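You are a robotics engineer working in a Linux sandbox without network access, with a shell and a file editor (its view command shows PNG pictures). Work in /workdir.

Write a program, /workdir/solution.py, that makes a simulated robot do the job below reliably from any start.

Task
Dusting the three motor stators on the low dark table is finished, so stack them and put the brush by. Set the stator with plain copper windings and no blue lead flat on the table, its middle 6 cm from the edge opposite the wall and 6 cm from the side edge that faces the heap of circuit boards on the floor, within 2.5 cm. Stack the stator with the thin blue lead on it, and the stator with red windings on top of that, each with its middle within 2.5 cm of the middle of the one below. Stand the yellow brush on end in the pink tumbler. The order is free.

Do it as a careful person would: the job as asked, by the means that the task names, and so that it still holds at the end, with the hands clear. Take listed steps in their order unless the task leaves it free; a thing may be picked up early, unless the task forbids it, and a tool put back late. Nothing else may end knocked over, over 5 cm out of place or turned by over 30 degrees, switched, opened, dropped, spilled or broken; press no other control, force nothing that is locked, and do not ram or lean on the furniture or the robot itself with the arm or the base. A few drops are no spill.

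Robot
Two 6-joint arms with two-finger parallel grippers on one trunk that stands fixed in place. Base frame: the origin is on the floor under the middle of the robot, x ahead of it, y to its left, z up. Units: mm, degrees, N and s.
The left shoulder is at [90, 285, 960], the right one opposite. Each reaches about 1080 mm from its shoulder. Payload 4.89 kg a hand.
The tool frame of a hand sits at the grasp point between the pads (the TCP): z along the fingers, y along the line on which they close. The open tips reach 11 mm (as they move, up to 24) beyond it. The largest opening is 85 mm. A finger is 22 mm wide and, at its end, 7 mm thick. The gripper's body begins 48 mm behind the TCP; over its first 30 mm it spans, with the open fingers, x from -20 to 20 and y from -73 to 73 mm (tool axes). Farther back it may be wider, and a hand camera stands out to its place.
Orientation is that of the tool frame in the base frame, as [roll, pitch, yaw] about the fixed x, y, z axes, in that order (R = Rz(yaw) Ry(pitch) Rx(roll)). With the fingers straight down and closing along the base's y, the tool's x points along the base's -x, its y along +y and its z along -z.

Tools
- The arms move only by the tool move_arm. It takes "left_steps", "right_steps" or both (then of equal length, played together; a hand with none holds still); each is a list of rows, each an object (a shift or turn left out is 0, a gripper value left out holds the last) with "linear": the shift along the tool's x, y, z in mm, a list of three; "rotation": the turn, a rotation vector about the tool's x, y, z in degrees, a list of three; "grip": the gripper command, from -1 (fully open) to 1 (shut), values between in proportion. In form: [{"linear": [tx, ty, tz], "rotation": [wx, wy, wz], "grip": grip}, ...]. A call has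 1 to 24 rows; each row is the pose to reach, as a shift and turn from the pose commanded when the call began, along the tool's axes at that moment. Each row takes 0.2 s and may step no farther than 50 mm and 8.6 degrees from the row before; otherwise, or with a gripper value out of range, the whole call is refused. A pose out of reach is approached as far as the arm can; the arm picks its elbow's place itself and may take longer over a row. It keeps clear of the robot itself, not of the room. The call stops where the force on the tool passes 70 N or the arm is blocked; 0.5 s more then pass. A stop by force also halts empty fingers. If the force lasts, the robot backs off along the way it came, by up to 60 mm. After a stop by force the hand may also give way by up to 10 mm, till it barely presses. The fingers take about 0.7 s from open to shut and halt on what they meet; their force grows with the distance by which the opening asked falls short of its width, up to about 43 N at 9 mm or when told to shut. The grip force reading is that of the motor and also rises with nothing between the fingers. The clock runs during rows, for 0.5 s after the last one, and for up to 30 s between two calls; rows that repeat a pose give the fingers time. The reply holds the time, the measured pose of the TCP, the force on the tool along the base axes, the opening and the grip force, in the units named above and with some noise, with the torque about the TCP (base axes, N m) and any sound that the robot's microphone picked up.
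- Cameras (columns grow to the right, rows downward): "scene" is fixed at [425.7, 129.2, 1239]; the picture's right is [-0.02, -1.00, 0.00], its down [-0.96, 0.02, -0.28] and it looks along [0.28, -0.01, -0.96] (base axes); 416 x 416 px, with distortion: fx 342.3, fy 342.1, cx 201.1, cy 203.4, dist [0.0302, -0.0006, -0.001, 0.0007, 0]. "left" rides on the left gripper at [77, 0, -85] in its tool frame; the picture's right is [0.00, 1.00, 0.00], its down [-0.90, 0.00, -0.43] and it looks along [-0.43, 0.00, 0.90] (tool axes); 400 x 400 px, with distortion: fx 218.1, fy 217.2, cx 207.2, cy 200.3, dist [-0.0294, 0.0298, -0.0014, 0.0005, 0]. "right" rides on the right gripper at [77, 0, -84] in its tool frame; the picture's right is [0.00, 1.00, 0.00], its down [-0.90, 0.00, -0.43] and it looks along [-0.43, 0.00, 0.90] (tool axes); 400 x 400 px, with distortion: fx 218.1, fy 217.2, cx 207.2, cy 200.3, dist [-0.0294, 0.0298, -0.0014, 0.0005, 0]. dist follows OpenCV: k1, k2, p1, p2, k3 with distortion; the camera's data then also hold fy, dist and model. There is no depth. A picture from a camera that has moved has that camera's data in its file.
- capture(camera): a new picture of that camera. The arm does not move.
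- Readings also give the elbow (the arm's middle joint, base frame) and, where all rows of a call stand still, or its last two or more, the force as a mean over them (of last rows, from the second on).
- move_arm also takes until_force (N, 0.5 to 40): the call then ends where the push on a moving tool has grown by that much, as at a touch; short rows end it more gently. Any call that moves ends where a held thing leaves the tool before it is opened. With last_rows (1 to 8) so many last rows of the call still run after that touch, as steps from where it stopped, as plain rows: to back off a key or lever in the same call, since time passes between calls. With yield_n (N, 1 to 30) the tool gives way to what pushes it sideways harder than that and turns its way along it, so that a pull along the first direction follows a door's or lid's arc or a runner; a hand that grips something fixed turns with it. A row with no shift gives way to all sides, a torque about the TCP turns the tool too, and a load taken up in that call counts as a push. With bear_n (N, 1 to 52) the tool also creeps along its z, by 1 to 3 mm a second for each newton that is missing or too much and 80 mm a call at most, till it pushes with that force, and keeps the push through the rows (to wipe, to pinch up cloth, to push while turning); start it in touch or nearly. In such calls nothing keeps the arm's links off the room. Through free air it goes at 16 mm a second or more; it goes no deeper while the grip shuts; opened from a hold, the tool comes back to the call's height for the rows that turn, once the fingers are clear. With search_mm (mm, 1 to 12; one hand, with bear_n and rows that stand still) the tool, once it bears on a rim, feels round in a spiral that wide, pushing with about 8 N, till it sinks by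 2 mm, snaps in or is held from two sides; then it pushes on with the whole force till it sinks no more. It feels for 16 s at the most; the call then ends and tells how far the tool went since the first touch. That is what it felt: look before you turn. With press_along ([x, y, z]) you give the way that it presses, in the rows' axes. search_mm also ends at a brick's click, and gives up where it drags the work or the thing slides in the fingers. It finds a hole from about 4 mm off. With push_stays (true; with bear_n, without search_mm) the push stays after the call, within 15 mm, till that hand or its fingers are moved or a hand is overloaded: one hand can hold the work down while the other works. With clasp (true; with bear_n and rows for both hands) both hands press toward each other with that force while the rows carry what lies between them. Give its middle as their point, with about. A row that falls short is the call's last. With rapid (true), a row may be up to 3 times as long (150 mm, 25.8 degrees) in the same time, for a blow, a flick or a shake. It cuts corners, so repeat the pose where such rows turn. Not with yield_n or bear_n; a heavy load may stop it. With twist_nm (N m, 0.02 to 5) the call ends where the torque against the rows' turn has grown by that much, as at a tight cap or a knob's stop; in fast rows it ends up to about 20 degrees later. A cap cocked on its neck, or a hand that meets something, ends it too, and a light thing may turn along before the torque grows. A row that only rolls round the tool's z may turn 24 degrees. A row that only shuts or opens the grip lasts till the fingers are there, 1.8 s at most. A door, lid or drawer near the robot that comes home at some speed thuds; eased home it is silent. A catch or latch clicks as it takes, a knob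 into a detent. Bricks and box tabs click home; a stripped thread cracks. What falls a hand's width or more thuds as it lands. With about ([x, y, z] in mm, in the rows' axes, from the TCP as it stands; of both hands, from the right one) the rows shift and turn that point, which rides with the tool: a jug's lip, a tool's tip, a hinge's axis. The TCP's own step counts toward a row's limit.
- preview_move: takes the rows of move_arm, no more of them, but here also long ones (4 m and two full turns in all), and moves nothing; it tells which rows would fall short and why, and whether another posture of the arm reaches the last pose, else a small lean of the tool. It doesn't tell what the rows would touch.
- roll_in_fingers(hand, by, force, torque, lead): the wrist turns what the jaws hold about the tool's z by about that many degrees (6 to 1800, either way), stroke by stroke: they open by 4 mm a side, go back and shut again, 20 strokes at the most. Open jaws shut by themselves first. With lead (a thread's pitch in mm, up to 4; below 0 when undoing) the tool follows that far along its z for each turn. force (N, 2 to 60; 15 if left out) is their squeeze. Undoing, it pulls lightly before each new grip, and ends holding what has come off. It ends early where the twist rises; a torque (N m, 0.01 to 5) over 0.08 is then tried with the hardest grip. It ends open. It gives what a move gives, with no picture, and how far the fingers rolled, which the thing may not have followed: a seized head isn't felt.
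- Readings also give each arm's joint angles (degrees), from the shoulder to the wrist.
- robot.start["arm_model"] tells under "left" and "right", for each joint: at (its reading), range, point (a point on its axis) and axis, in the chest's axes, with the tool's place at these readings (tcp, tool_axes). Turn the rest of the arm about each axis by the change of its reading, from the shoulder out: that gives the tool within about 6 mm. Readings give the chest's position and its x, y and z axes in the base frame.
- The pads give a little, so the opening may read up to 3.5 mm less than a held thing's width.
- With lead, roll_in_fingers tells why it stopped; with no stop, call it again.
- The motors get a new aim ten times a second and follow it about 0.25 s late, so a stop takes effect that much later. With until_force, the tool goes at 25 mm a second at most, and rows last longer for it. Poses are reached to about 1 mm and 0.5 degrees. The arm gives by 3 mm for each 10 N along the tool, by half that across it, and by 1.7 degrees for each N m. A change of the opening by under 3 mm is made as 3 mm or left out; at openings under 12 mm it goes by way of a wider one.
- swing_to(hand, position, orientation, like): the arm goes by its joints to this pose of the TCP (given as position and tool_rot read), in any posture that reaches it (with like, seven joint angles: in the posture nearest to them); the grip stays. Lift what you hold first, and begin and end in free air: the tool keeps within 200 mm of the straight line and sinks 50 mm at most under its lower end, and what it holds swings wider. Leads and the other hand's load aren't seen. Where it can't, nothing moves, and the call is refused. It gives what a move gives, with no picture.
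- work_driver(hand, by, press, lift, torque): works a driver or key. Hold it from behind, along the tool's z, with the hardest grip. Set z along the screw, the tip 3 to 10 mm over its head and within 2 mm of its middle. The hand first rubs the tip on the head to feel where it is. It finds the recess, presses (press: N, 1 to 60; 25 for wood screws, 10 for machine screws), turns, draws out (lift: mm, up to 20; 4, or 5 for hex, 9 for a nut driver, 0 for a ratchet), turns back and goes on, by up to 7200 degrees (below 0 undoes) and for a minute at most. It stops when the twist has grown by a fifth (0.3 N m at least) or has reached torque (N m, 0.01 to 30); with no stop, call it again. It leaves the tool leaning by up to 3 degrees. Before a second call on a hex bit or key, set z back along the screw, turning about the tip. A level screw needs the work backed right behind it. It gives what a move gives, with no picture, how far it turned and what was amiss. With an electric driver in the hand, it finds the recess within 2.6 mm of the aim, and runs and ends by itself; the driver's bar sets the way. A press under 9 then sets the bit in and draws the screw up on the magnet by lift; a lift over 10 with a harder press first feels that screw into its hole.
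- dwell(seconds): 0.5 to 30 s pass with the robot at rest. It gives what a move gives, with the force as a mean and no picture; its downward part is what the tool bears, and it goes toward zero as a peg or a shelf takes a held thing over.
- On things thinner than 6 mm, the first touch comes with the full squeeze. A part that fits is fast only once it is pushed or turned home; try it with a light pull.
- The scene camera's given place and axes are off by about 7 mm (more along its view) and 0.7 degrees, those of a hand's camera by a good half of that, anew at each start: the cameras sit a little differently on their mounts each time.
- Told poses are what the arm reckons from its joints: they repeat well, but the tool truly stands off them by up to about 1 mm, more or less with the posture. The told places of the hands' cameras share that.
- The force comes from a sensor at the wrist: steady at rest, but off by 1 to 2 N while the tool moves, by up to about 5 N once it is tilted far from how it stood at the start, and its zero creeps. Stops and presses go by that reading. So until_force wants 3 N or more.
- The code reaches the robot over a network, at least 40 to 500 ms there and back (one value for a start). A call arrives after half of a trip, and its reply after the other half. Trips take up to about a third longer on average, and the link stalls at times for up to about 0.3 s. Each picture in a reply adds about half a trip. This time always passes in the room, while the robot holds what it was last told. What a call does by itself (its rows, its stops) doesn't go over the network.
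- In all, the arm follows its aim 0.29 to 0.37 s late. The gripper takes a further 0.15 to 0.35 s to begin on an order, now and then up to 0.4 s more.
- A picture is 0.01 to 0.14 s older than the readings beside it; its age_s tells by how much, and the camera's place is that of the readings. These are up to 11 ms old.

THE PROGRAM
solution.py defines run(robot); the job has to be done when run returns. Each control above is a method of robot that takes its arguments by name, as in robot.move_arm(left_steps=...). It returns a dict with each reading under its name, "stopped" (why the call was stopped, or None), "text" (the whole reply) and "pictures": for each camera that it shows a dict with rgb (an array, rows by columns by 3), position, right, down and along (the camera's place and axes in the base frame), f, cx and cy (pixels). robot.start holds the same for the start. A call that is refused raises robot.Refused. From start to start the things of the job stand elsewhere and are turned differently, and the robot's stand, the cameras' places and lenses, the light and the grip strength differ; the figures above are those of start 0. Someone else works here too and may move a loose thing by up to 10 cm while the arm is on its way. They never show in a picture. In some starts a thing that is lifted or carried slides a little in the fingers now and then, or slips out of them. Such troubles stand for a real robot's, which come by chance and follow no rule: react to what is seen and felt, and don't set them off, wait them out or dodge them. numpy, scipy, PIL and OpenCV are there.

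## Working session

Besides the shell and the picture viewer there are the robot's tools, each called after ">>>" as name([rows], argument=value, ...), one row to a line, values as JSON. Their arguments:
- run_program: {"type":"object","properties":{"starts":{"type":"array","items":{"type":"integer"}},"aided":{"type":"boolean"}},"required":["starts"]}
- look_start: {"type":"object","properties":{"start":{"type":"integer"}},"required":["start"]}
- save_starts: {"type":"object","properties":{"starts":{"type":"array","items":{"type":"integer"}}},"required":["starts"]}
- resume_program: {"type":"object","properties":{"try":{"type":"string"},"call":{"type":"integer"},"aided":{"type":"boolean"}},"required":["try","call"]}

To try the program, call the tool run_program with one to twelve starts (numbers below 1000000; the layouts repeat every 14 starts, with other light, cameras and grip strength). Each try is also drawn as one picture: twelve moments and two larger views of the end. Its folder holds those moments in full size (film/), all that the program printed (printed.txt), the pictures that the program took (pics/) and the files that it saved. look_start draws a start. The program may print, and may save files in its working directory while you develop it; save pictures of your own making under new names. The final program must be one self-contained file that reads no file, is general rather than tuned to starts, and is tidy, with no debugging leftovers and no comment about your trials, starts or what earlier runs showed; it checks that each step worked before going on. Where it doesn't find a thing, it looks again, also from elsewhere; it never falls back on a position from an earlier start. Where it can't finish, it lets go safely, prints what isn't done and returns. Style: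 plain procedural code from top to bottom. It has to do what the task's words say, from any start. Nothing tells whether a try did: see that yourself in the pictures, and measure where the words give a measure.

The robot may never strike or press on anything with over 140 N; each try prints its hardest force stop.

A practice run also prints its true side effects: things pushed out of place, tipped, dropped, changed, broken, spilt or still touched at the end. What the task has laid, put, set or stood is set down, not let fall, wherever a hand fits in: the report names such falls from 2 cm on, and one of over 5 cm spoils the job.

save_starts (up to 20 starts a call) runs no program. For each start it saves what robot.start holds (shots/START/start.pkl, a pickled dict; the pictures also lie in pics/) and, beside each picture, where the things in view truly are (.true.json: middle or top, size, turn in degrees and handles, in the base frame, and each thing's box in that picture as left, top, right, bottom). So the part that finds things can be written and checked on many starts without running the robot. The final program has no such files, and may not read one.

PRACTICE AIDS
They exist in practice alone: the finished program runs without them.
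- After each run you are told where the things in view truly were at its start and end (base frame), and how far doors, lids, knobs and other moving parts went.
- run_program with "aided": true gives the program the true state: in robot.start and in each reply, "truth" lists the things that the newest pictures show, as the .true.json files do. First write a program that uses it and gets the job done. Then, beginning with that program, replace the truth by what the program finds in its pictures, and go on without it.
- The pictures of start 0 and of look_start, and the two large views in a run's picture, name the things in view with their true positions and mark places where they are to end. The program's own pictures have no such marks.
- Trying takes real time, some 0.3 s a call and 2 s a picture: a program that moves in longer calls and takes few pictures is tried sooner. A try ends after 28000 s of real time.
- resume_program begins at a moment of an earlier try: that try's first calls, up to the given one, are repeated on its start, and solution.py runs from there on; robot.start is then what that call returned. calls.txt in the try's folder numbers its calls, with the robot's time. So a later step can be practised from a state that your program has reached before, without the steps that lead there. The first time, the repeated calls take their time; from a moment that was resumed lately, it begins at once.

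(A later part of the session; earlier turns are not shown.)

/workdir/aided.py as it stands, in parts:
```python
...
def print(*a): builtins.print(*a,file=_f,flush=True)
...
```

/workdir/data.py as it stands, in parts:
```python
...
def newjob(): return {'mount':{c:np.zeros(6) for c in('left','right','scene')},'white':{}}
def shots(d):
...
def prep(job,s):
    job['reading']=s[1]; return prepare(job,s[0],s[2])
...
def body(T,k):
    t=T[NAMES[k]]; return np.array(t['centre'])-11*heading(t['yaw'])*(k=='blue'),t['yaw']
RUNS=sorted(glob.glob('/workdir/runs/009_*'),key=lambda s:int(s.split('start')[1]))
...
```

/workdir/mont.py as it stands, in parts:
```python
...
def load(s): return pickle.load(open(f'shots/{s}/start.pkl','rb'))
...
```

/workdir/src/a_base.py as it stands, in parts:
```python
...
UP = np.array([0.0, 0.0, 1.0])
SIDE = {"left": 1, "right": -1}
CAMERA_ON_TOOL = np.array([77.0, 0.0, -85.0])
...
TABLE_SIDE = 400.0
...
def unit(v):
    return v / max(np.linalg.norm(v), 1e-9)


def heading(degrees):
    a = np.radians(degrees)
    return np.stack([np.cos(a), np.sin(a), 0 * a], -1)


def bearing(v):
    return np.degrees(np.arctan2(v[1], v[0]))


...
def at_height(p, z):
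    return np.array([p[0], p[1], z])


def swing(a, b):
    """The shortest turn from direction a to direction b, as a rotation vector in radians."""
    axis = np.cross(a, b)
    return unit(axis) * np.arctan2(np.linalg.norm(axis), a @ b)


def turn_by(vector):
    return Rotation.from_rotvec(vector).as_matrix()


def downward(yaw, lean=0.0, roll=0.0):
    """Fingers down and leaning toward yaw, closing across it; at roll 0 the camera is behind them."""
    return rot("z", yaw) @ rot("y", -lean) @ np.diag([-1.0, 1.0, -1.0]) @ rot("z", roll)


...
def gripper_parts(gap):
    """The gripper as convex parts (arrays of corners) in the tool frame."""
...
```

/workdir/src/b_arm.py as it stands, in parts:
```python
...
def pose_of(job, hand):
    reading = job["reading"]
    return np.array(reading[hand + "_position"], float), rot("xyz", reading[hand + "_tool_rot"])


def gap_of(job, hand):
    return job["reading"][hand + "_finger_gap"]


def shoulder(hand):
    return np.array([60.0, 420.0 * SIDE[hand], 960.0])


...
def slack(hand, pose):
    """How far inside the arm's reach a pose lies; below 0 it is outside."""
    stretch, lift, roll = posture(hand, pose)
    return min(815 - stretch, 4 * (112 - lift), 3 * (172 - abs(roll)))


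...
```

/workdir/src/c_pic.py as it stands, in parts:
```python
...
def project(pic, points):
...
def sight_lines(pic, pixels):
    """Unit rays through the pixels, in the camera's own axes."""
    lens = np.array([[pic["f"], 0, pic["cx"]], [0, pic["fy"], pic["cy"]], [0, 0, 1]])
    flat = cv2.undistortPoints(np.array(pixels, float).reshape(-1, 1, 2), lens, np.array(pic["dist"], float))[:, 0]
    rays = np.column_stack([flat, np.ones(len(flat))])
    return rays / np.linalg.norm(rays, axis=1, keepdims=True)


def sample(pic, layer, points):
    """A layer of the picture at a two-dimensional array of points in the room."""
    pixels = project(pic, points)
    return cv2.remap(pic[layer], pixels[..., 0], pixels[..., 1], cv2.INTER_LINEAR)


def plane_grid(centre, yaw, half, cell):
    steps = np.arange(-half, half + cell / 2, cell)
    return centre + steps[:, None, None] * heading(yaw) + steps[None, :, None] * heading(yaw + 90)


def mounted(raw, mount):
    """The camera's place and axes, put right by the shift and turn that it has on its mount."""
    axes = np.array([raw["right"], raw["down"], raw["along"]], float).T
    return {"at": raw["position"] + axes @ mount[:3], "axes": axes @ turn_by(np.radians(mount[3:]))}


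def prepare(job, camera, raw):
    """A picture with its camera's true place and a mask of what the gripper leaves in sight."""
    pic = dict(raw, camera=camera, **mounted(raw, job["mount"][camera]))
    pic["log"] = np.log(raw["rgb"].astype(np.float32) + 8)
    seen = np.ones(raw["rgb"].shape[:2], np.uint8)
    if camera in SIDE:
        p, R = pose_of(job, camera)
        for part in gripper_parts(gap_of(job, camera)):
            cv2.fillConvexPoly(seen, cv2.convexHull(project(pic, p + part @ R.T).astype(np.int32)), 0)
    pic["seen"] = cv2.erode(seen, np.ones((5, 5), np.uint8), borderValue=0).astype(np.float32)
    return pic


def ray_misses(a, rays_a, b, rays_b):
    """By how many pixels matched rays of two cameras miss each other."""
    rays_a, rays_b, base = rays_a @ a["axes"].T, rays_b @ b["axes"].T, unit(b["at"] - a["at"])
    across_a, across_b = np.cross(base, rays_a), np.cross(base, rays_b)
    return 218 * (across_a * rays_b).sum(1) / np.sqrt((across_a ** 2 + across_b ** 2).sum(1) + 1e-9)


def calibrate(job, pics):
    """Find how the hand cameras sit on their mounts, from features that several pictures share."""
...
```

```bash
cd /workdir && cat > t_sim.py <<'E'
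from data import *
rng=np.random.default_rng(0)
base=pickle.load(open('shots/3/start.pkl','rb'))['pictures']['left']
CA=np.array([[0,1,0],[-.9026,0,-.4303],[-.4303,0,.9026]]).T
def vp(hand,eye,target,yaw,aim=-14):
    for pull in range(0,600,10):
        place=eye+pull*unit(at_height(shoulder(hand),eye[2])-eye)
        R=turn_by(swing(-UP,unit(target-place)))@downward(yaw,aim); pose=place-R@CAMERA_ON_TOOL,R
        if slack(hand,pose)>20:break
    return pose
def trial(design,C):
    pics=[];true=[]
    P=np.vstack([C+np.c_[rng.uniform(-200,200,(150,2)),rng.uniform(0,30,150)],np.c_[rng.uniform(300,900,100),rng.uniform(-600,-100,100),rng.uniform(0,40,100)]])
    for h in SIDE:
        az=bearing(C-shoulder(h))+10*SIDE[h]
        for d,r,z,tr in design:
            p,R=vp(h,C-r*heading(az+d)+z*UP,C-tr*heading(az+d),az+d); A=R@CA
            raw=dict(base,position=p+R@CAMERA_ON_TOOL,right=A[:,0],down=A[:,1],along=A[:,2],camera=h); pics.append(raw)
            t=dict(raw,**mounted(raw,np.r_[rng.normal(0,.4,3),rng.normal(0,.03,3)])); uv=project(t,P)
            ok=(uv[:,0]>0)&(uv[:,0]<400)&(uv[:,1]>0)&(uv[:,1]<240); true.append((ok,sight_lines(t,uv+rng.normal(0,.3,uv.shape))))
    pairs=[]
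    for i,j in itertools.combinations(range(len(pics)),2):
        ok=true[i][0]&true[j][0]&(rng.random(len(P))<.15); pairs.append((i,true[i][1][ok],j,true[j][1][ok]))
    def misses(x):
        cams=[mounted(p,x[:6] if p['camera']=='left' else x[6:]) for p in pics]
        return np.concatenate([ray_misses(cams[i],a,cams[j],b) for i,a,j,b in pairs]+[x/np.tile([10,10,10,1,1,1],2)])
    return least_squares(misses,np.zeros(12)).x
D={'conv4':[(d,125,380,0) for d in(-135,-45,45,135)],
'mix4':[(-135,150,400,0),(-45,130,330,130),(45,150,400,0),(135,130,330,130)],
'mix4b':[(-135,100,420,60),(-45,220,350,0),(45,100,420,60),(135,100,330,60)],
'six':[(d,125,400,0) for d in(-135,-45,45,135)]+[(90,130,300,130),(-90,130,300,130)],
'six2':[(-135,125,400,0),(-90,120,290,120),(-45,125,400,0),(0,260,330,0),(45,125,400,0),(90,120,290,120),(135,125,400,0)],
}
for k,d in D.items():
    for C in ([732,190,300.],[682,90,300.]):
        print(k,C,np.sqrt(np.mean([trial(d,np.array(C))**2 for _ in range(10)],0)))
E
python3 t_sim.py
```

```text
conv4 [732, 190, 300.0] [0.32 1.88 0.75 0.04 0.07 0.09 0.37 1.56 0.65 0.04 0.06 0.09]
conv4 [682, 90, 300.0] [0.15 0.14 0.18 0.06 0.03 0.02 0.41 0.14 0.17 0.04 0.05 0.02]
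mix4 [732, 190, 300.0] [0.54 0.82 0.76 0.12 0.07 0.17 0.53 0.5  0.88 0.1  0.08 0.17]
mix4 [682, 90, 300.0] [0.67 0.81 1.21 0.07 0.11 0.16 0.32 0.87 1.16 0.08 0.05 0.17]
mix4b [732, 190, 300.0] [0.56 0.89 0.93 0.1  0.1  0.2  0.6  1.   1.04 0.14 0.11 0.19]
mix4b [682, 90, 300.0] [0.56 0.78 1.33 0.08 0.09 0.19 0.67 0.74 1.57 0.09 0.12 0.2 ]
six [732, 190, 300.0] [0.69 0.39 1.09 0.07 0.11 0.16 0.42 0.45 0.94 0.07 0.07 0.18]
six [682, 90, 300.0] [0.43 0.37 1.04 0.07 0.07 0.16 0.51 0.67 0.94 0.07 0.08 0.15]
six2 [732, 190, 300.0] [0.72 0.45 1.19 0.05 0.1  0.15 0.47 0.43 1.22 0.06 0.07 0.16]
six2 [682, 90, 300.0] [0.32 0.51 0.88 0.06 0.08 0.12 0.41 0.54 0.77 0.04 0.07 0.1 ]
```

```bash
cd /workdir && cat > t_cal.py <<'E'
from data import *
def tri(pics,pairs):
    P=[]
    for i,a,j,b in pairs:
        A,B=pics[i],pics[j]; ok=np.abs(ray_misses(A,a,B,b))<0.7
        if np.linalg.norm(A['at']-B['at'])<80: continue
        for ra,rb in zip(a[ok]@A['axes'].T,b[ok]@B['axes'].T):
            s=np.linalg.lstsq(np.array([ra,-rb]).T,B['at']-A['at'],rcond=None)[0]; P.append(A['at']+s[0]*ra)
    return np.array(P)
for d in RUNS:
    S=shots(d); job=newjob(); pics=[prep(job,s) for s in S]; T=S[-1][3]
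    w=[s[3]['white plastic scrap']['centre'] for s in S if 'white plastic scrap' in s[3]]
    w=np.array(T['low table']['centre'])+[-17,-39,151.5]
    out=[]
    for sub in (pics[4:],pics[4:8]+[pics[9],pics[10]]):
        n=calibrate(job,sub); P=tri(sub,job['dbg'][0]); near=P[np.linalg.norm(P-w,axis=1)<15]
        m=job['dbg'][1]
        out.append((int(n),job['mount']['left'],np.median(near,0)-w,round(float(np.median(np.abs(m[np.abs(m)<2]))),2)))
    print(d[-7:],*out[0],'|',*out[1])
E
python3 t_cal.py
```

```text
_start0 882 [ 2.33  3.41 -7.27 -0.41 -0.14  0.09] [-0.52  0.24 -0.03] 0.19 | 304 [ 2.44  1.51 -2.57 -0.3  -0.14  0.05] [ 0.01  0.09 -4.83] 0.16
_start1 883 [-2.55  1.97  0.8  -0.4   0.33 -0.07] [ 4.48 -0.32  0.99] 0.17 | 270 [-2.76  3.13  0.84 -0.28  0.36 -0.08] [-0.53  0.65  1.7 ] 0.18
_start2 1019 [1.7  3.71 0.31 0.01 0.12 0.07] [ 4.7   1.19 -4.67] 0.2 | 301 [1.78 0.44 7.1  0.24 0.1  0.08] [  5.3    0.98 -12.6 ] 0.2
_start3 925 [ 3.3  -1.97 -4.19 -0.53  0.06 -0.01] [ 1.09  2.57 -3.78] 0.18 | 300 [ 3.93 -4.69  0.17 -0.44 -0.04  0.05] [  0.89   2.59 -10.05] 0.18
_start4 694 [ 2.7   1.97  3.56  0.23  0.14 -0.65] [0.47 0.3  4.59] 0.22 | 244 [ 3.41  4.22  0.08  0.13  0.02 -0.63] [0.66 0.23 9.96] 0.18
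_start5 982 [ 2.02  2.48 -2.01  0.05  0.11  0.46] [ 5.7  -0.64  2.5 ] 0.2 | 316 [ 1.87  3.5  -4.02 -0.04  0.13  0.46] [-0.25 -0.18  5.45] 0.18
_start6 906 [ 2.26  0.62 -3.3   0.12 -0.02  0.22] [7.72 0.32 0.86] 0.2 | 253 [ 1.82 -2.53 -0.55  0.16  0.05  0.22] [ 7.76 -0.24 -6.17] 0.18
_start7 924 [ -0.25  -0.08 -14.1    0.06   0.24  -0.33] [ 1.36 -0.18  1.2 ] 0.22 | 310 [ -0.04   0.17 -13.07   0.12   0.21  -0.32] [1.4  0.07 0.64] 0.2
_start8 682 [-1.34  2.72  7.25 -0.04  0.3  -0.2 ] [-0.56 -0.13  3.36] 0.19 | 232 [-0.78  4.3   4.1  -0.12  0.21 -0.22] [-0.49 -0.23  6.75] 0.15
_start9 821 [-1.9   2.6  -0.93 -0.12 -0.03  0.07] [2.6  1.06 1.84] 0.2 | 295 [-1.22  2.06  2.19  0.12 -0.16  0.14] [ 2.58  1.   -1.99] 0.18
start12 751 [ 2.14 -1.03  1.92 -0.37  0.46  0.45] [ 2.24  2.8  -1.28] 0.2 | 252 [ 2.47 -0.77 -0.25 -0.57  0.43  0.44] [2.33 2.89 1.68] 0.19
start13 849 [ 0.74 -4.18 -2.7   0.05  0.65 -0.25] [ 5.36 -0.88 -3.46] 0.22 | 259 [  1.38   1.06 -12.15  -0.22   0.48   0.03] [ 5.12 -0.47  9.84] 0.22
```

```bash
cd /workdir && python3 - <<'E'
s=open('src/c_pic.py').read()
s=s[:s.index('def mounted')]
s+='''def place_camera(pic, mount):
    """Put the camera's told place and axes right by the shift and turn (tool axes) that it has on its mount."""
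    told = np.array([pic["right"], pic["down"], pic["along"]], float).T
    tool = pic["tool"][1]
    return dict(pic, at=pic["position"] + tool @ mount[:3], axes=turn_by(tool @ np.radians(mount[3:])) @ told)


def prepare(job, camera, raw):
    """A picture with its camera's place, its logarithm and a mask of what the gripper leaves in sight."""
    pic = dict(raw, camera=camera, tool=pose_of(job, camera) if camera in SIDE else (np.zeros(3), np.eye(3)))
    pic = place_camera(pic, job["mount"].get(camera, np.zeros(6)))
    pic["log"] = np.log(raw["rgb"].astype(np.float32) + 8)
    light = pic["log"].mean(2)
    pic["detail"] = np.tanh(8 * (cv2.GaussianBlur(light, (0, 0), 0.7) - cv2.GaussianBlur(light, (0, 0), 2.0)))
    seen = np.ones(light.shape, np.uint8)
    if camera in SIDE:
        p, R = pic["tool"]
        for part in gripper_parts(gap_of(job, camera)):
            cv2.fillConvexPoly(seen, cv2.convexHull(project(pic, p + part @ R.T).astype(np.int32)), 0)
    pic["seen"] = cv2.erode(seen, np.ones((5, 5), np.uint8), borderValue=0).astype(np.float32)
    return pic


def shared_features(pics):
    """For each two pictures, the rays to the features that both show."""
    sift, features, pairs = cv2.SIFT_create(contrastThreshold=0.02), {}, []
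    for i, pic in enumerate(pics):
        grey = np.uint8(np.clip((pic["log"].mean(2) - 2.5) * 82, 0, 255))
        points, marks = sift.detectAndCompute(grey, cv2.erode(np.uint8(pic["seen"]), np.ones((15, 15), np.uint8)))
        if len(points) > 9:
            features[i] = sight_lines(pic, cv2.KeyPoint_convert(points) - 0.25), marks
    for i, j in itertools.combinations(features, 2):
        matches = cv2.BFMatcher().knnMatch(features[i][1], features[j][1], k=2)
        good = [m for m, second in matches if m.distance < 0.75 * second.distance]
        pairs.append((i, features[i][0][[m.queryIdx for m in good]], j, features[j][0][[m.trainIdx for m in good]]))
    return pairs


def ray_misses(a, rays_a, b, rays_b):
    """By how many pixels matched rays of two cameras miss each other."""
    rays_a, rays_b, base = rays_a @ a["axes"].T, rays_b @ b["axes"].T, unit(b["at"] - a["at"])
    across_a, across_b = np.cross(base, rays_a), np.cross(base, rays_b)
    return a["f"] * (across_a * rays_b).sum(1) / np.sqrt((across_a ** 2 + across_b ** 2).sum(1) + 1e-9)


def agreement(pics, grid):
    """How well the pictures' fine detail agrees on a surface."""
    layers = np.array([sample(pic, "detail", grid) * sample(pic, "seen", grid) for pic in pics])
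    return (layers.sum(0) ** 2 - (layers ** 2).sum(0)).mean()


def calibrate(pics, table):
    """How a hand's camera sits on its mount: shared features must meet, and the table's top must lie level."""
    pairs, top, height = shared_features(pics), plane_grid(table["centre"], table["yaw"], 170, 1.5), 0.0

    def misses(x):
        placed = [place_camera(pic, np.insert(x, 2, height)) for pic in pics]
        return np.concatenate([ray_misses(placed[i], a, placed[j], b) for i, a, j, b in pairs] + [x / [5, 5, 0.5, 0.5, 0.5]])

    x = np.zeros(5)
    for blur, span in ((3.0, 0), (1.0, 20), (0.4, 5), (0.4, 1)):
        x = least_squares(misses, x, loss="cauchy", f_scale=blur).x
        height = max(height + np.arange(-span, span + 1),
                     key=lambda h: agreement([place_camera(pic, np.insert(x, 2, h)) for pic in pics], top))
    return np.insert(x, 2, height)


def fit_table(pics, centre, yaws, span, cell):
    """The square of the table's size with a dark inside and the clearest edges on all four sides."""
    side, fits = int(round(TABLE_SIDE / cell)), []
    for yaw in yaws:
        grid = plane_grid(centre, yaw, TABLE_SIDE / 2 + span, cell)
        across, along, dark, count = 0, 0, 0, 0.3
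        for pic in pics:
            seen = cv2.erode(sample(pic, "seen", grid), np.ones((7, 7), np.uint8))
            image = sample(pic, "log", grid)
            light = image.mean(2, keepdims=True)
            image = cv2.GaussianBlur(cv2.medianBlur(light + 3 * (image - light), 5), (0, 0), 1.0)
            gx, gy = (np.linalg.norm(np.gradient(image, axis=a), axis=2) for a in (0, 1))
            across = across + seen * np.tanh(np.maximum(gx - 2 * gy, 0) * 6)
            along = along + seen * np.tanh(np.maximum(gy - 2 * gx, 0) * 6)
            dark = dark + seen * (light[..., 0] < np.log(125))
            count = count + seen
        inner = slice(side // 2, -side // 2)
        across = np.sqrt(np.abs(cv2.blur(across / count, (side, 1))[:, inner]))
        along = np.sqrt(np.abs(cv2.blur(along / count, (1, side))[inner]))
        dark = cv2.blur(dark / count, (side, side))[inner, inner]
        score = (across[side:] + across[:-side] + along[:, side:] + along[:, :-side]) / 4 + 0.5 * dark
        i, j = np.unravel_index(score.argmax(), score.shape)
        fits.append({"score": score[i, j], "yaw": yaw, "centre": grid[inner, inner][i, j]})
    return max(fits, key=lambda fit: fit["score"])

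'''
open('src/c_pic.py','w').write(s)
E
cat > t_cal.py <<'E'
from data import *
M={}
for d in RUNS:
    S=shots(d); job=newjob(); pics=[prep(job,s) for s in S]; T=S[-1][3]
    tb=dict(centre=np.array(T['low table']['centre'])+[10,-10,150],yaw=0)
    out=[]
    for sub in (pics[4:],pics[8:],[pics[i] for i in(9,10,12,13)],pics[4:8],pics[:4]):
        t=time.time(); m=calibrate(sub,tb); t=time.time()-t
        out.append(m)
    M[d]=dict(left=out[0],right=out[-1])
    f=fit_table([place_camera(p,out[0]) for p in pics[4:8]],tb['centre'],np.arange(-3,3.1,1),50,2)
    print(d[-7:],out[0],'|',out[1]-out[0],out[2]-out[0],'R',out[-1],round(t,1),(f['centre']-T['low table']['centre'])[:2],f['yaw'],round(f['score'],2))
pickle.dump(M,open('mounts.pkl','wb'))
E
python3 t_cal.py
```

```text
_start0 [-0.04  2.47  4.    0.11 -0.13  0.15] | [  0.22  -0.1  -10.     0.01  -0.29  -0.02] [ -0.33  -0.24 -10.     0.01  -0.21  -0.04] R [ -2.55  -0.36  15.     1.22  -0.01 -12.94] 1.4 [ 8. -6.] 0.0 0.91
_start1 [-2.05 -2.54  2.   -0.26 -0.37 -0.2 ] | [-0.07 -0.06  0.   -0.02 -0.03  0.03] [ 0.78 -0.46 11.   -0.09  0.05 -0.02] R [-1.41 -1.39 26.    0.08 -0.01  0.01] 0.8 [-2.  0.] 0.0 1.04
_start2 [-3.39  1.74  5.   -0.13  0.13  0.04] | [ 0.31 -0.47  0.   -0.07 -0.08  0.01] [ 1.31 -0.05  1.    0.   -0.19 -0.01] R [-4.44  1.64 16.    0.03 -0.44 -0.04] 0.8 [ 5.9  -4.07] 1.0 0.91
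_start3 [ 4.02  3.32  6.   -0.05 -0.43 -0.03] | [ 0.22 -0.26  0.   -0.04 -0.08 -0.  ] [-0.87 -1.56  2.   -0.15 -0.03 -0.05] R [-0.98  2.49 20.   -0.07  0.1  -0.  ] 0.8 [ 9.9 -4. ] 1.0 0.92
_start4 [-3.15  2.72  8.    0.15  0.32 -0.65] | [ 0.52 -0.5   0.   -0.09 -0.04 -0.03] [ 1.27 -0.2  -1.   -0.08 -0.15  0.06] R [-6.49 -2.34 26.    0.25 -0.1  -0.01] 0.8 [0. 0.] 0.0 1.06
_start5 [-0.66  2.05 11.   -0.29  0.24  0.39] | [ 0.85 -0.24  1.   -0.04 -0.18 -0.08] [ 0.42 -0.71  2.   -0.11 -0.16 -0.12] R [-0.04  4.65 25.    0.03 -0.36 -0.02] 0.7 [  8. -10.] 0.0 0.91
_start6 [ 1.22  2.16  9.   -0.08  0.33  0.22] | [ 0.27 -0.09  0.   -0.03 -0.08 -0.07] [-0.07  0.28  1.    0.02 -0.09 -0.13] R [-0.13 -1.4  25.    0.02  0.01  0.02] 0.8 [ 9.93 -6.  ] 1.0 0.95
_start7 [ 6.01 -0.23  0.   -0.08  0.38 -0.38] | [ 1.65 -0.33  1.   -0.05 -0.34 -0.02] [ 1.83 -0.16  2.   -0.04 -0.4   0.01] R [-1.6  29.1  -2.    3.11  0.08 -0.01] 0.8 [10. -8.] 0.0 0.93
_start8 [-5.39 -1.33  9.   -0.19  0.01 -0.3 ] | [-0.18 -0.34  0.   -0.07  0.07 -0.01] [ 0.61 -0.75  0.   -0.11  0.01 -0.06] R [ 0.03 -0.39 20.    0.04 -0.14 -0.02] 0.7 [-2.17 -0.21] 1.0 1.13
_start9 [-1.63 -1.88 12.    0.01  0.12  0.11] | [ 1.36 -0.13  1.   -0.02 -0.26 -0.03] [ 1.23 -1.05  0.   -0.18 -0.16 -0.06] R [-1.54  2.18 26.    0.29 -0.17 -0.03] 0.7 [11.93 -5.97] 1.0 0.93
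start12 [ 0.17  2.14  3.   -0.61 -0.36  0.2 ] | [-0.03 -0.02  0.    0.02 -0.03  0.01] [ 1.78 -0.31 12.   -0.05 -0.18 -0.05] R [-0.73 -2.17 22.    0.01 -0.44  0.02] 0.7 [1.79 1.86] 1.0 1.04
start13 [ 4.94  0.74 -1.   -0.48  0.04 -0.51] | [0.01 0.34 0.   0.06 0.01 0.02] [ 0.38  0.56 -2.    0.08 -0.03 -0.05] R [-2.9   3.56 26.   -0.27 -0.09 -0.03] 0.7 [-2.17 -0.21] 1.0 1.07
```

```bash
cd /workdir && cat > t_lvl.py <<'E'
from data import *
M=pickle.load(open('mounts.pkl','rb'))
import matplotlib; matplotlib.use('Agg'); import matplotlib.pyplot as plt
fig,ax=plt.subplots(3,4,figsize=(16,9))
for d,a in zip(RUNS,ax.flat):
    S=shots(d); job=newjob(); pics=[prep(job,s) for s in S]; T=S[-1][3]
    c=np.array(T['low table']['centre'])+[0,0,150]; m=M[d]['left'].copy(); hs=np.arange(-20,21,2.); A=[];B=[];C=[]
    top=plane_grid(c,0,185,1.5)
    for h in hs:
        m[2]=h; P=[place_camera(p,m) for p in pics[4:]]
        A.append(fit_table(P,c,[0],20,2)['score'])
        B.append(agreement(P,top))
        L=[]
        for p in P:
            lg=sample(p,'log',top); seen=sample(p,'seen',top); med=np.median(lg[seen>.9],0)
            plain=cv2.erode(np.uint8(((lg-med).max(2)<0.45)&(np.ptp(lg-med,axis=2)<0.3)),np.ones((13,13),np.uint8))
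            L.append(sample(p,'detail',top)*seen*plain)
        L=np.array(L); C.append((L.sum(0)**2-(L**2).sum(0)).mean())
    for y,l in((A,'edge'),(B,'all'),(C,'plain')): y=np.array(y); a.plot(hs,(y-y.min())/np.ptp(y),label=l)
    a.set_title(d[-7:]); a.legend(); a.grid()
plt.tight_layout(); plt.savefig('v/s.png',dpi=80)
E
python3 t_lvl.py
```

```text
Traceback (most recent call last):
  File "/workdir/t_lvl.py", line 3, in <module>
    import matplotlib; matplotlib.use('Agg'); import matplotlib.pyplot as plt
    ^^^^^^^^^^^^^^^^^
ModuleNotFoundError: No module named 'matplotlib'
```

View /workdir/v/s.png

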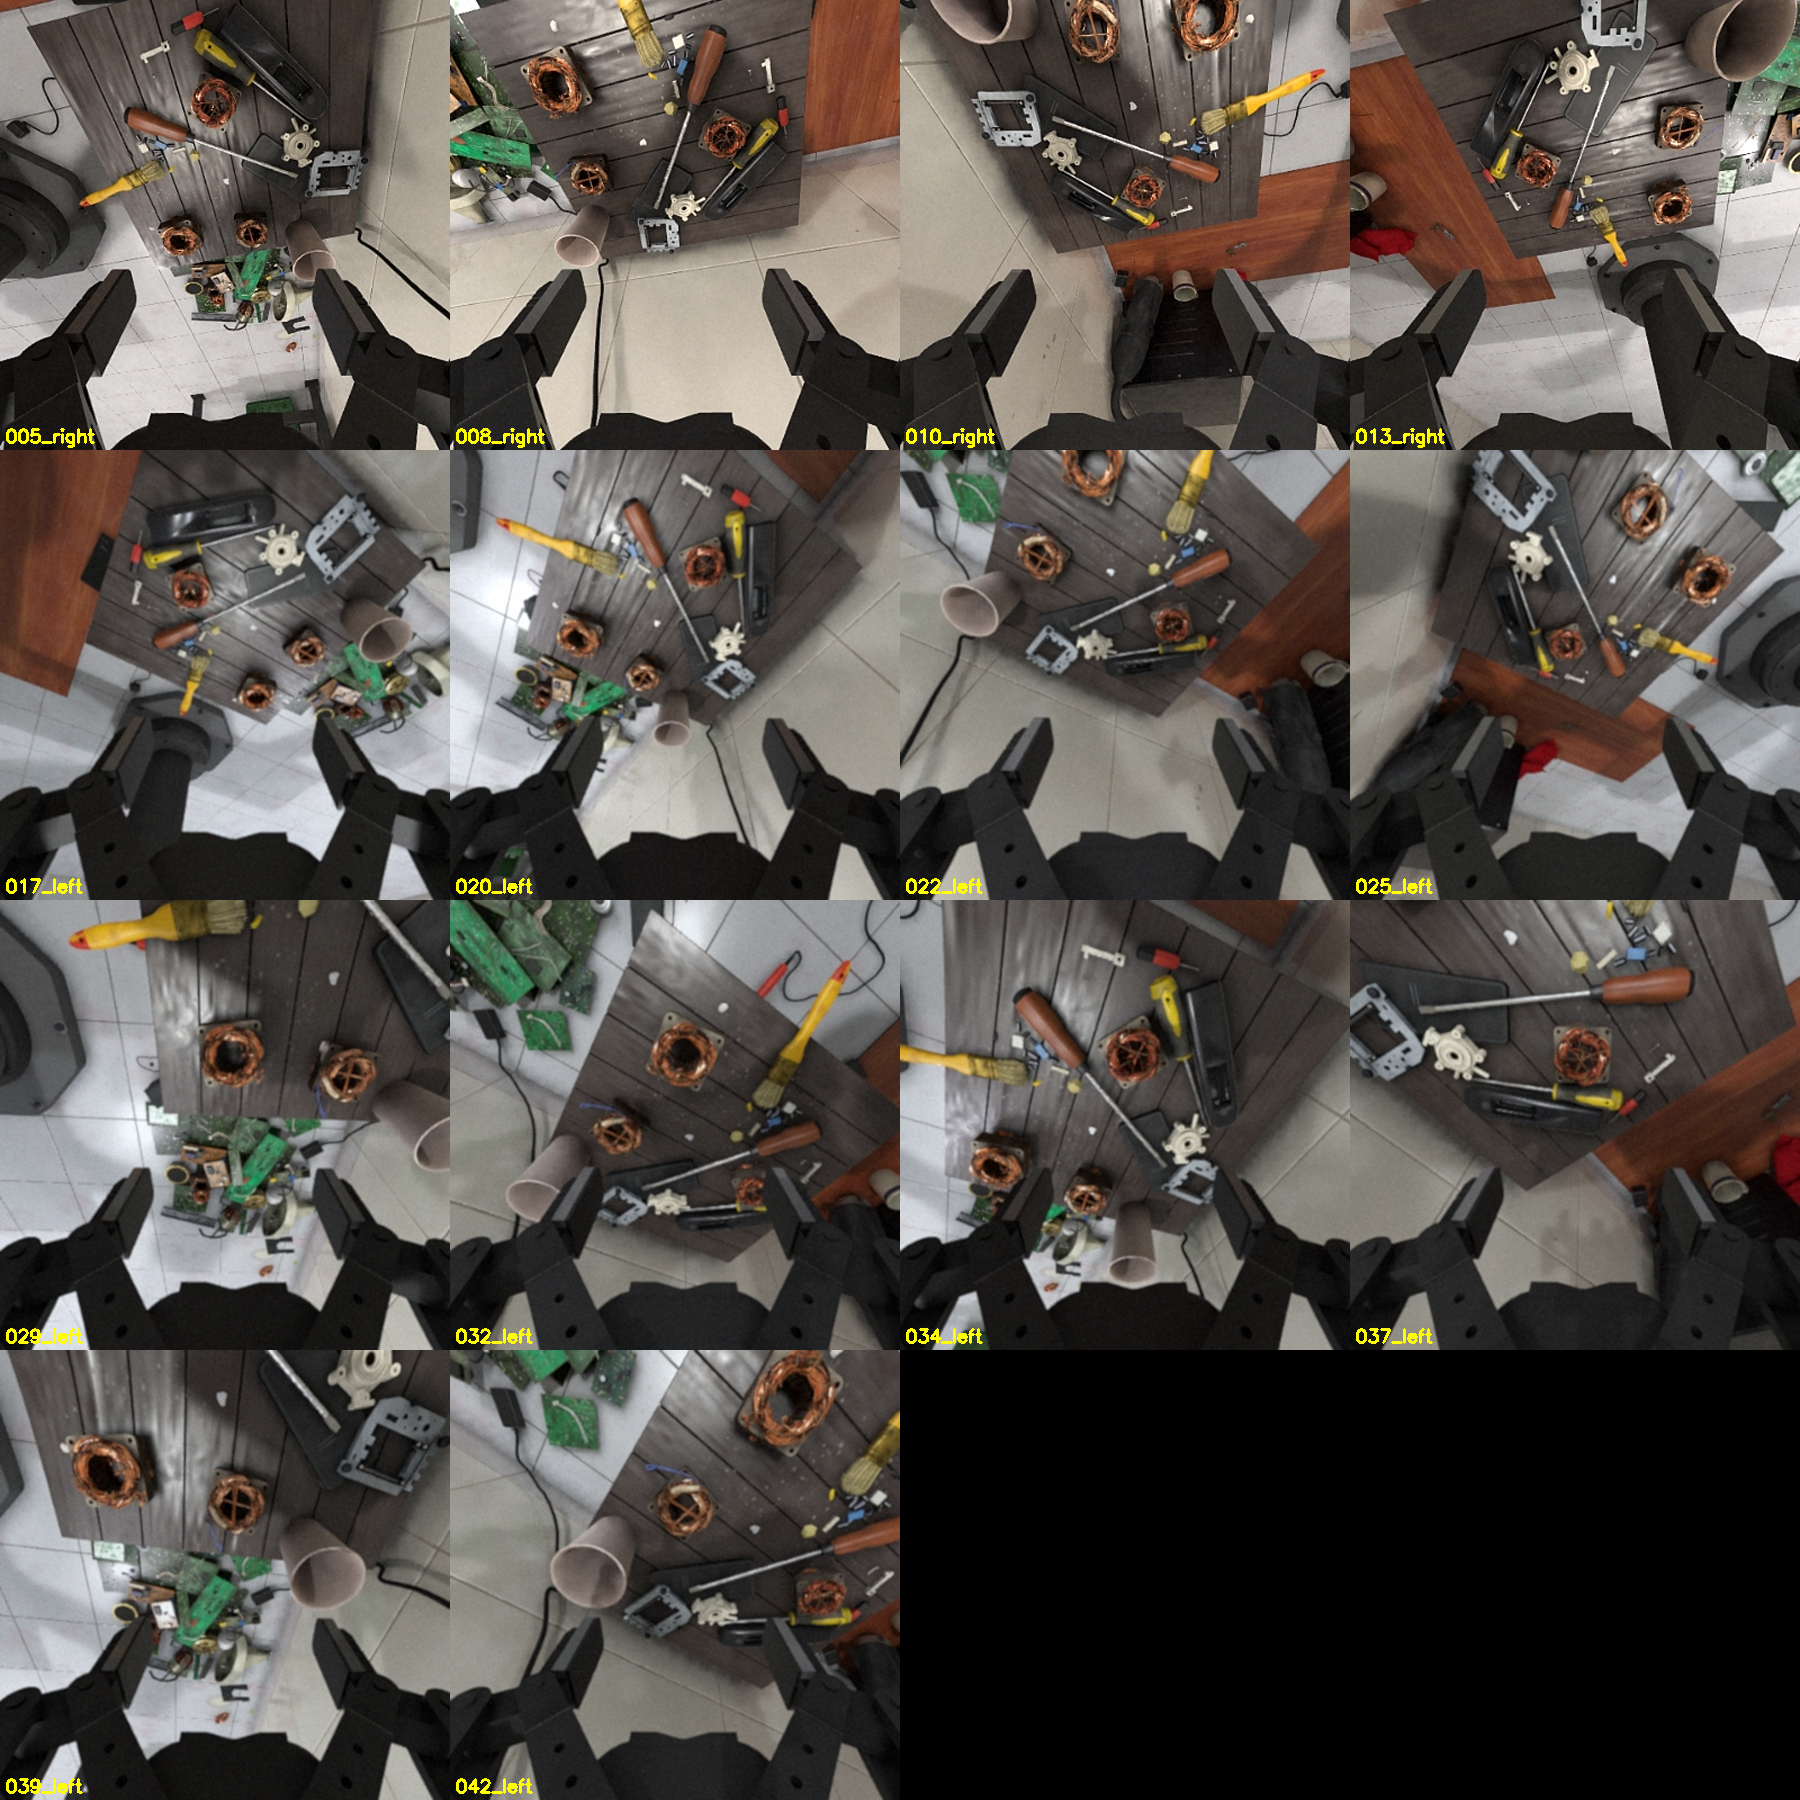

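```bash
cd /workdir && sed -i '/matplotlib/d;/plt\./d;/a.set_title/d;s/for d,a in zip(RUNS,ax.flat)/for d in RUNS/;s/    for y,l in.*/    print(d[-7:],[(hs[np.argmax(y)].item(),round(float(max(y)\/np.median(y)),2)) for y in (A,B,C)])/;s/arange(-20,21,2.)/arange(-20,21,1.)/' t_lvl.py && python3 t_lvl.py
```

```text
_start0 [(-11.0, 1.15), (4.0, 1.36), (-9.0, 1.64)]
_start1 [(-1.0, 1.17), (2.0, 1.31), (1.0, 2.77)]
_start2 [(-9.0, 1.15), (5.0, 1.58), (-8.0, 1.59)]
_start3 [(-9.0, 1.14), (5.0, 1.52), (-8.0, 2.03)]
_start4 [(5.0, 1.18), (8.0, 1.99), (6.0, 2.9)]
_start5 [(-3.0, 1.17), (11.0, 1.48), (-2.0, 1.81)]
_start6 [(-6.0, 1.14), (8.0, 1.41), (-5.0, 1.87)]
_start7 [(-14.0, 1.15), (0.0, 1.48), (-14.0, 2.81)]
_start8 [(7.0, 1.16), (10.0, 2.37), (9.0, 2.67)]
_start9 [(-3.0, 1.15), (12.0, 1.4), (-3.0, 1.72)]
start12 [(0.0, 1.17), (3.0, 1.23), (1.0, 2.59)]
start13 [(-5.0, 1.15), (-1.0, 1.35), (-3.0, 3.76)]
```

```bash
cd /workdir && python3 - <<'E'
s=open('src/c_pic.py').read()
a=s.index('def agreement'); b=s.index('def fit_table')
s=s[:a]+s[b:]
s=s.replace('''    light = pic["log"].mean(2)
    pic["detail"] = np.tanh(8 * (cv2.GaussianBlur(light, (0, 0), 0.7) - cv2.GaussianBlur(light, (0, 0), 2.0)))
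    seen = np.ones(light.shape, np.uint8)
''','''    seen = np.ones(raw["rgb"].shape[:2], np.uint8)
''')
s+='''
def calibrate(pics, table):
    """How a hand's camera sits on its mount, and the table as that camera then sees it.

    Rays to shared features have to meet, and the table's outline has to come out at its size.
    """
    pairs, x, depth = shared_features(pics), np.zeros(5), 0.0

    def placed(x, depth):
        return [place_camera(pic, np.insert(x, 2, depth)) for pic in pics]

    def misses(x, blur):
        cameras = placed(x, depth)
        miss = np.concatenate([ray_misses(cameras[i], a, cameras[j], b) for i, a, j, b in pairs] + [[]])
        return np.concatenate([np.tanh(miss / blur), x / [8, 8, 1, 1, 1]])

    for blur, depths, yaws in ((5.0, range(-16, 17, 4), (-3, -1.5, 0, 1.5, 3)), (2.0, range(-4, 5, 2), (-0.7, 0, 0.7)),
                               (0.8, (-1, 0, 1), (-0.3, 0, 0.3))):
        x = least_squares(misses, x, args=(blur,)).x
        table, depth = max(((fit_table(placed(x, depth + d), table["centre"], table["yaw"] + np.array(yaws), 50, 2), depth + d)
                            for d in depths), key=lambda fit: fit[0]["score"])
    return np.insert(x, 2, depth), table

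'''
open('src/c_pic.py','w').write(s)
E
cat > t_cal.py <<'E'
from data import *
M={}
for d in RUNS:
    S=shots(d); job=newjob(); pics=[prep(job,s) for s in S]; T=S[-1][3]
    tb=dict(centre=np.array(T['low table']['centre'])+[20,-10,150],yaw=2)
    out=[]
    for sub in (pics[4:],pics[4:8],pics[:4]):
        t=time.time(); m,f=calibrate(sub,tb); t=time.time()-t
        out.append((m,(f['centre']-T['low table']['centre'])[:2].round(),round(f['yaw'],1),round(f['score'],2)))
    M[d]=dict(left=out[0][0],right=out[-1][0])
    print(d[-7:],*out[0],'|',out[1][0]-out[0][0],'R',*out[-1],round(t,1))
pickle.dump(M,open('mounts.pkl','wb'))
E
python3 t_cal.py
```

```text
_start0 [ 0.08  2.3  -9.    0.09 -0.42  0.14] [-2. -0.] 0.5 1.09 | [ 0.79 -0.77 -2.   -0.08  0.11 -0.17] R [-0.67  5.01 -5.    0.34 -0.18 -0.08] [-0. -0.] 0.2 1.05 2.4
_start1 [-2.02 -2.54 -1.   -0.26 -0.42 -0.2 ] [-2. -0.] 0.5 1.13 | [ 2.73  0.33 -2.    0.01  0.01  0.37] R [ 1.48 -1.57 -7.    0.06  0.07  0.09] [-0.  2.] 0.1 1.06 2.5
_start2 [-3.28  1.71 -8.   -0.13 -0.17 -0.01] [-2.  4.] 0.5 1.08 | [ 3.43 -0.01 -3.   -0.03  0.15  0.03] R [-2.68  1.57  3.    0.02 -0.47 -0.16] [-0.  2.] 0.5 1.05 2.4
_start3 [ 3.22  3.26 -8.   -0.06 -0.59 -0.05] [-0.  2.] 0.5 1.08 | [-3.58  0.09 -1.    0.02  0.11 -0.03] R [-2.73  2.4  -7.   -0.09  0.14 -0.02] [-0. -0.] 0.1 1.05 2.5
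_start4 [-3.28  2.79  5.    0.16  0.31 -0.65] [-0. -0.] 0.2 1.13 | [3.05 1.25 0.   0.12 0.02 0.46] R [-1.46 -2.2  -9.    0.31 -0.29 -0.06] [2. 2.] 0.2 1.05 2.6
_start5 [-1.22  1.95 -2.   -0.3   0.04  0.36] [-0. -0.] 0.5 1.09 | [ 1.6  -1.34  0.   -0.14 -0.05 -0.31] R [ 0.46  4.45  5.   -0.01 -0.39 -0.15] [-0. -0.] 0.8 1.05 2.6
_start6 [ 0.83  2.36 -4.   -0.06  0.11  0.21] [2. 2.] 0.5 1.12 | [-0.71 -0.69 -1.   -0.07  0.16 -0.23] R [ 2.52 -1.42 -1.    0.01  0.03  0.17] [-0. -0.] 0.2 1.04 2.6
_start7 [  6.1   -0.15 -13.    -0.06   0.08  -0.4 ] [-0. -0.] 0.5 1.09 | [-6.35  0.87 11.    0.06 -0.15  0.41] R [-2.79  3.91  1.   -0.37 -0.42 -0.09] [-0. -0.] 0.5 1.06 2.5
_start8 [-5.44 -1.34  8.   -0.19 -0.01 -0.31] [-2. -0.] 0.5 1.18 | [ 5.45  0.99 -4.    0.11 -0.1   0.33] R [ 3.77 -0.25 -4.    0.07 -0.24 -0.12] [-2. -0.] 0.5 1.08 2.4
_start9 [-1.9  -1.85 -1.    0.01 -0.13  0.08] [2. 2.] 0.5 1.09 | [ 1.48  0.16 -2.    0.03  0.22  0.03] R [ 0.57  2.07  0.    0.26 -0.23 -0.07] [-0. -0.] 0.5 1.03 2.8
start12 [-0.13  2.12  0.   -0.62 -0.39  0.2 ] [2. 2.] 0.5 1.13 | [ 0.3   0.03 -1.    0.01 -0.04 -0.11] R [-2.05 -1.54 -1.    0.09 -0.53  0.04] [ 2. -0.] 0.5 1.05 2.8
start13 [ 5.03  0.77 -4.   -0.48 -0.04 -0.51] [-2. -0.] 0.5 1.16 | [-4.95  0.81  0.    0.05 -0.11  0.5 ] R [-1.44  3.27 11.   -0.3  -0.11 -0.26] [ 2. -0.] 0.1 1.06 2.8
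```

```bash
cd /workdir && cat >> data.py <<'E'
def load(d):
    M=pickle.load(open('/workdir/mounts.pkl','rb')); S=shots(d); job=newjob(); job['mount']=M[d]
    pics=[prep(job,s) for s in S]; T=S[-1][3]
    job['table']=dict(centre=np.array(T['low table']['centre'])+[0,0,150],yaw=0)
    return job,pics,T,S
E
cat > t_col.py <<'E'
from data import *
rows=[]
for d in RUNS:
    job,pics,T,S=load(d); g=plane_grid(job['table']['centre'],0,190,5)
    W=np.median(np.concatenate([sample(p,'log',g)[sample(p,'seen',g)>.9] for p in pics[4:8]]),0)
    def ch(l): l=l-W; return np.stack([l[...,0]-l[...,1],l[...,1]-l[...,2],l.mean(-1)],-1)
    def st(P,ps):
        v=np.concatenate([ch(sample(p,'log',P))[sample(p,'seen',P)>.9] for p in ps]); return ' '.join('%.2f'%x for x in np.median(v,0))
    o=[d[-2:],'W %.2f %.2f %.2f'%(W[0]-W[1],W[1]-W[2],W.mean())]
    for k,h,r in(('copper',345,24),('blue',342,20),('red',334,22)):
        c,_=body(T,k); P=at_height(c,h)+np.array([r-3,r,r+3])[:,None,None]*heading(np.arange(0,360,5))
        o.append(k[0]+' '+st(P,pics[4:8]))
    b=T['yellow brush']; o.append('Y '+st(np.array(b['centre'])+[0,0,4]+np.arange(-55,15.)[None,:,None]*heading(b['yaw']),pics[4:8]))
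    b=T['pink tumbler']; o.append('T '+st(plane_grid(at_height(b['centre'],398),0,20,2),pics[4:8]))
    b=T['brown screwdriver']; o.append('S '+st(np.array(b['centre'])+[0,0,8]+np.arange(-110,-70.)[None,:,None]*heading(b['yaw']),pics[4:8]))
    print(' | '.join(o))
    if d[-2:] in('t7','t2','t4'):
        r=[]
        for p in (pics[5],pics[9],pics[13]):
            c=ch(p['log']); r+= [np.clip(np.dstack([128-c[...,1]*500,128-c[...,0]*0+0*c[...,1],128+c[...,0]*500]),0,255)[:260] if 0 else cv2.cvtColor(np.uint8(np.clip(np.exp(4*(p['log']-W-c[...,2:])+0.5*c[...,2:])*100,0,255)),cv2.COLOR_RGB2BGR)[:260]]
        rows.append(np.hstack(r))
cv2.imwrite('v/s.png',cv2.resize(np.vstack(rows),None,fx=1.4,fy=1.4))
E
python3 t_col.py
```

```text
t0 | W 0.16 0.13 4.44 | c 0.32 0.28 0.12 | b 0.22 0.20 0.24 | r 0.42 0.22 -0.11 | Y 0.06 0.94 0.61 | T 0.02 -0.01 0.27 | S 0.33 0.16 0.35
t1 | W 0.12 0.08 4.35 | c 0.30 0.25 0.22 | b 0.21 0.19 0.27 | r 0.43 0.23 -0.09 | Y 0.12 1.10 0.55 | T 0.02 -0.01 0.34 | S 0.35 0.18 0.31
t2 | W 0.11 0.08 4.46 | c 0.28 0.23 0.20 | b 0.19 0.16 0.30 | r 0.40 0.20 -0.07 | Y 0.11 0.86 0.63 | T 0.01 -0.02 0.32 | S 0.29 0.12 0.32
t3 | W 0.17 0.12 4.43 | c 0.27 0.21 0.21 | b 0.19 0.16 0.29 | r 0.39 0.20 -0.06 | Y 0.07 0.93 0.63 | T 0.01 -0.01 0.29 | S 0.25 0.09 0.44
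t4 | W 0.13 0.09 4.37 | c 0.29 0.25 0.21 | b 0.23 0.20 0.24 | r 0.43 0.23 -0.08 | Y 0.12 1.08 0.58 | T 0.01 -0.01 0.34 | S 0.34 0.18 0.30
t5 | W 0.14 0.09 4.47 | c 0.29 0.25 0.21 | b 0.21 0.19 0.24 | r 0.41 0.21 -0.10 | Y 0.09 1.05 0.55 | T 0.01 -0.01 0.31 | S 0.33 0.18 0.28
t6 | W 0.13 0.10 4.34 | c 0.29 0.25 0.23 | b 0.20 0.17 0.31 | r 0.41 0.21 -0.06 | Y 0.10 0.95 0.60 | T 0.01 -0.01 0.31 | S 0.28 0.12 0.34
t7 | W 0.09 0.07 4.36 | c 0.31 0.26 0.21 | b 0.21 0.18 0.28 | r 0.41 0.21 -0.04 | Y 0.12 1.02 0.55 | T 0.02 -0.00 0.25 | S 0.32 0.15 0.30
t8 | W 0.12 0.07 3.99 | c 0.34 0.29 0.15 | b 0.25 0.21 0.21 | r 0.44 0.24 -0.12 | Y 0.14 1.16 0.56 | T 0.02 -0.00 0.36 | S 0.33 0.17 0.34
t9 | W 0.07 0.06 4.44 | c 0.29 0.22 0.22 | b 0.21 0.18 0.27 | r 0.41 0.21 -0.06 | Y 0.14 1.04 0.50 | T 0.03 0.00 0.28 | S 0.27 0.12 0.39
12 | W 0.15 0.11 4.29 | c 0.32 0.27 0.12 | b 0.20 0.17 0.25 | r 0.42 0.21 -0.08 | Y 0.12 1.05 0.65 | T 0.01 -0.02 0.30 | S 0.24 0.10 0.45
13 | W 0.10 0.07 4.13 | c 0.33 0.27 0.11 | b 0.23 0.18 0.24 | r 0.43 0.21 -0.07 | Y 0.14 1.06 0.62 | T 0.02 -0.01 0.33 | S 0.34 0.17 0.32
```

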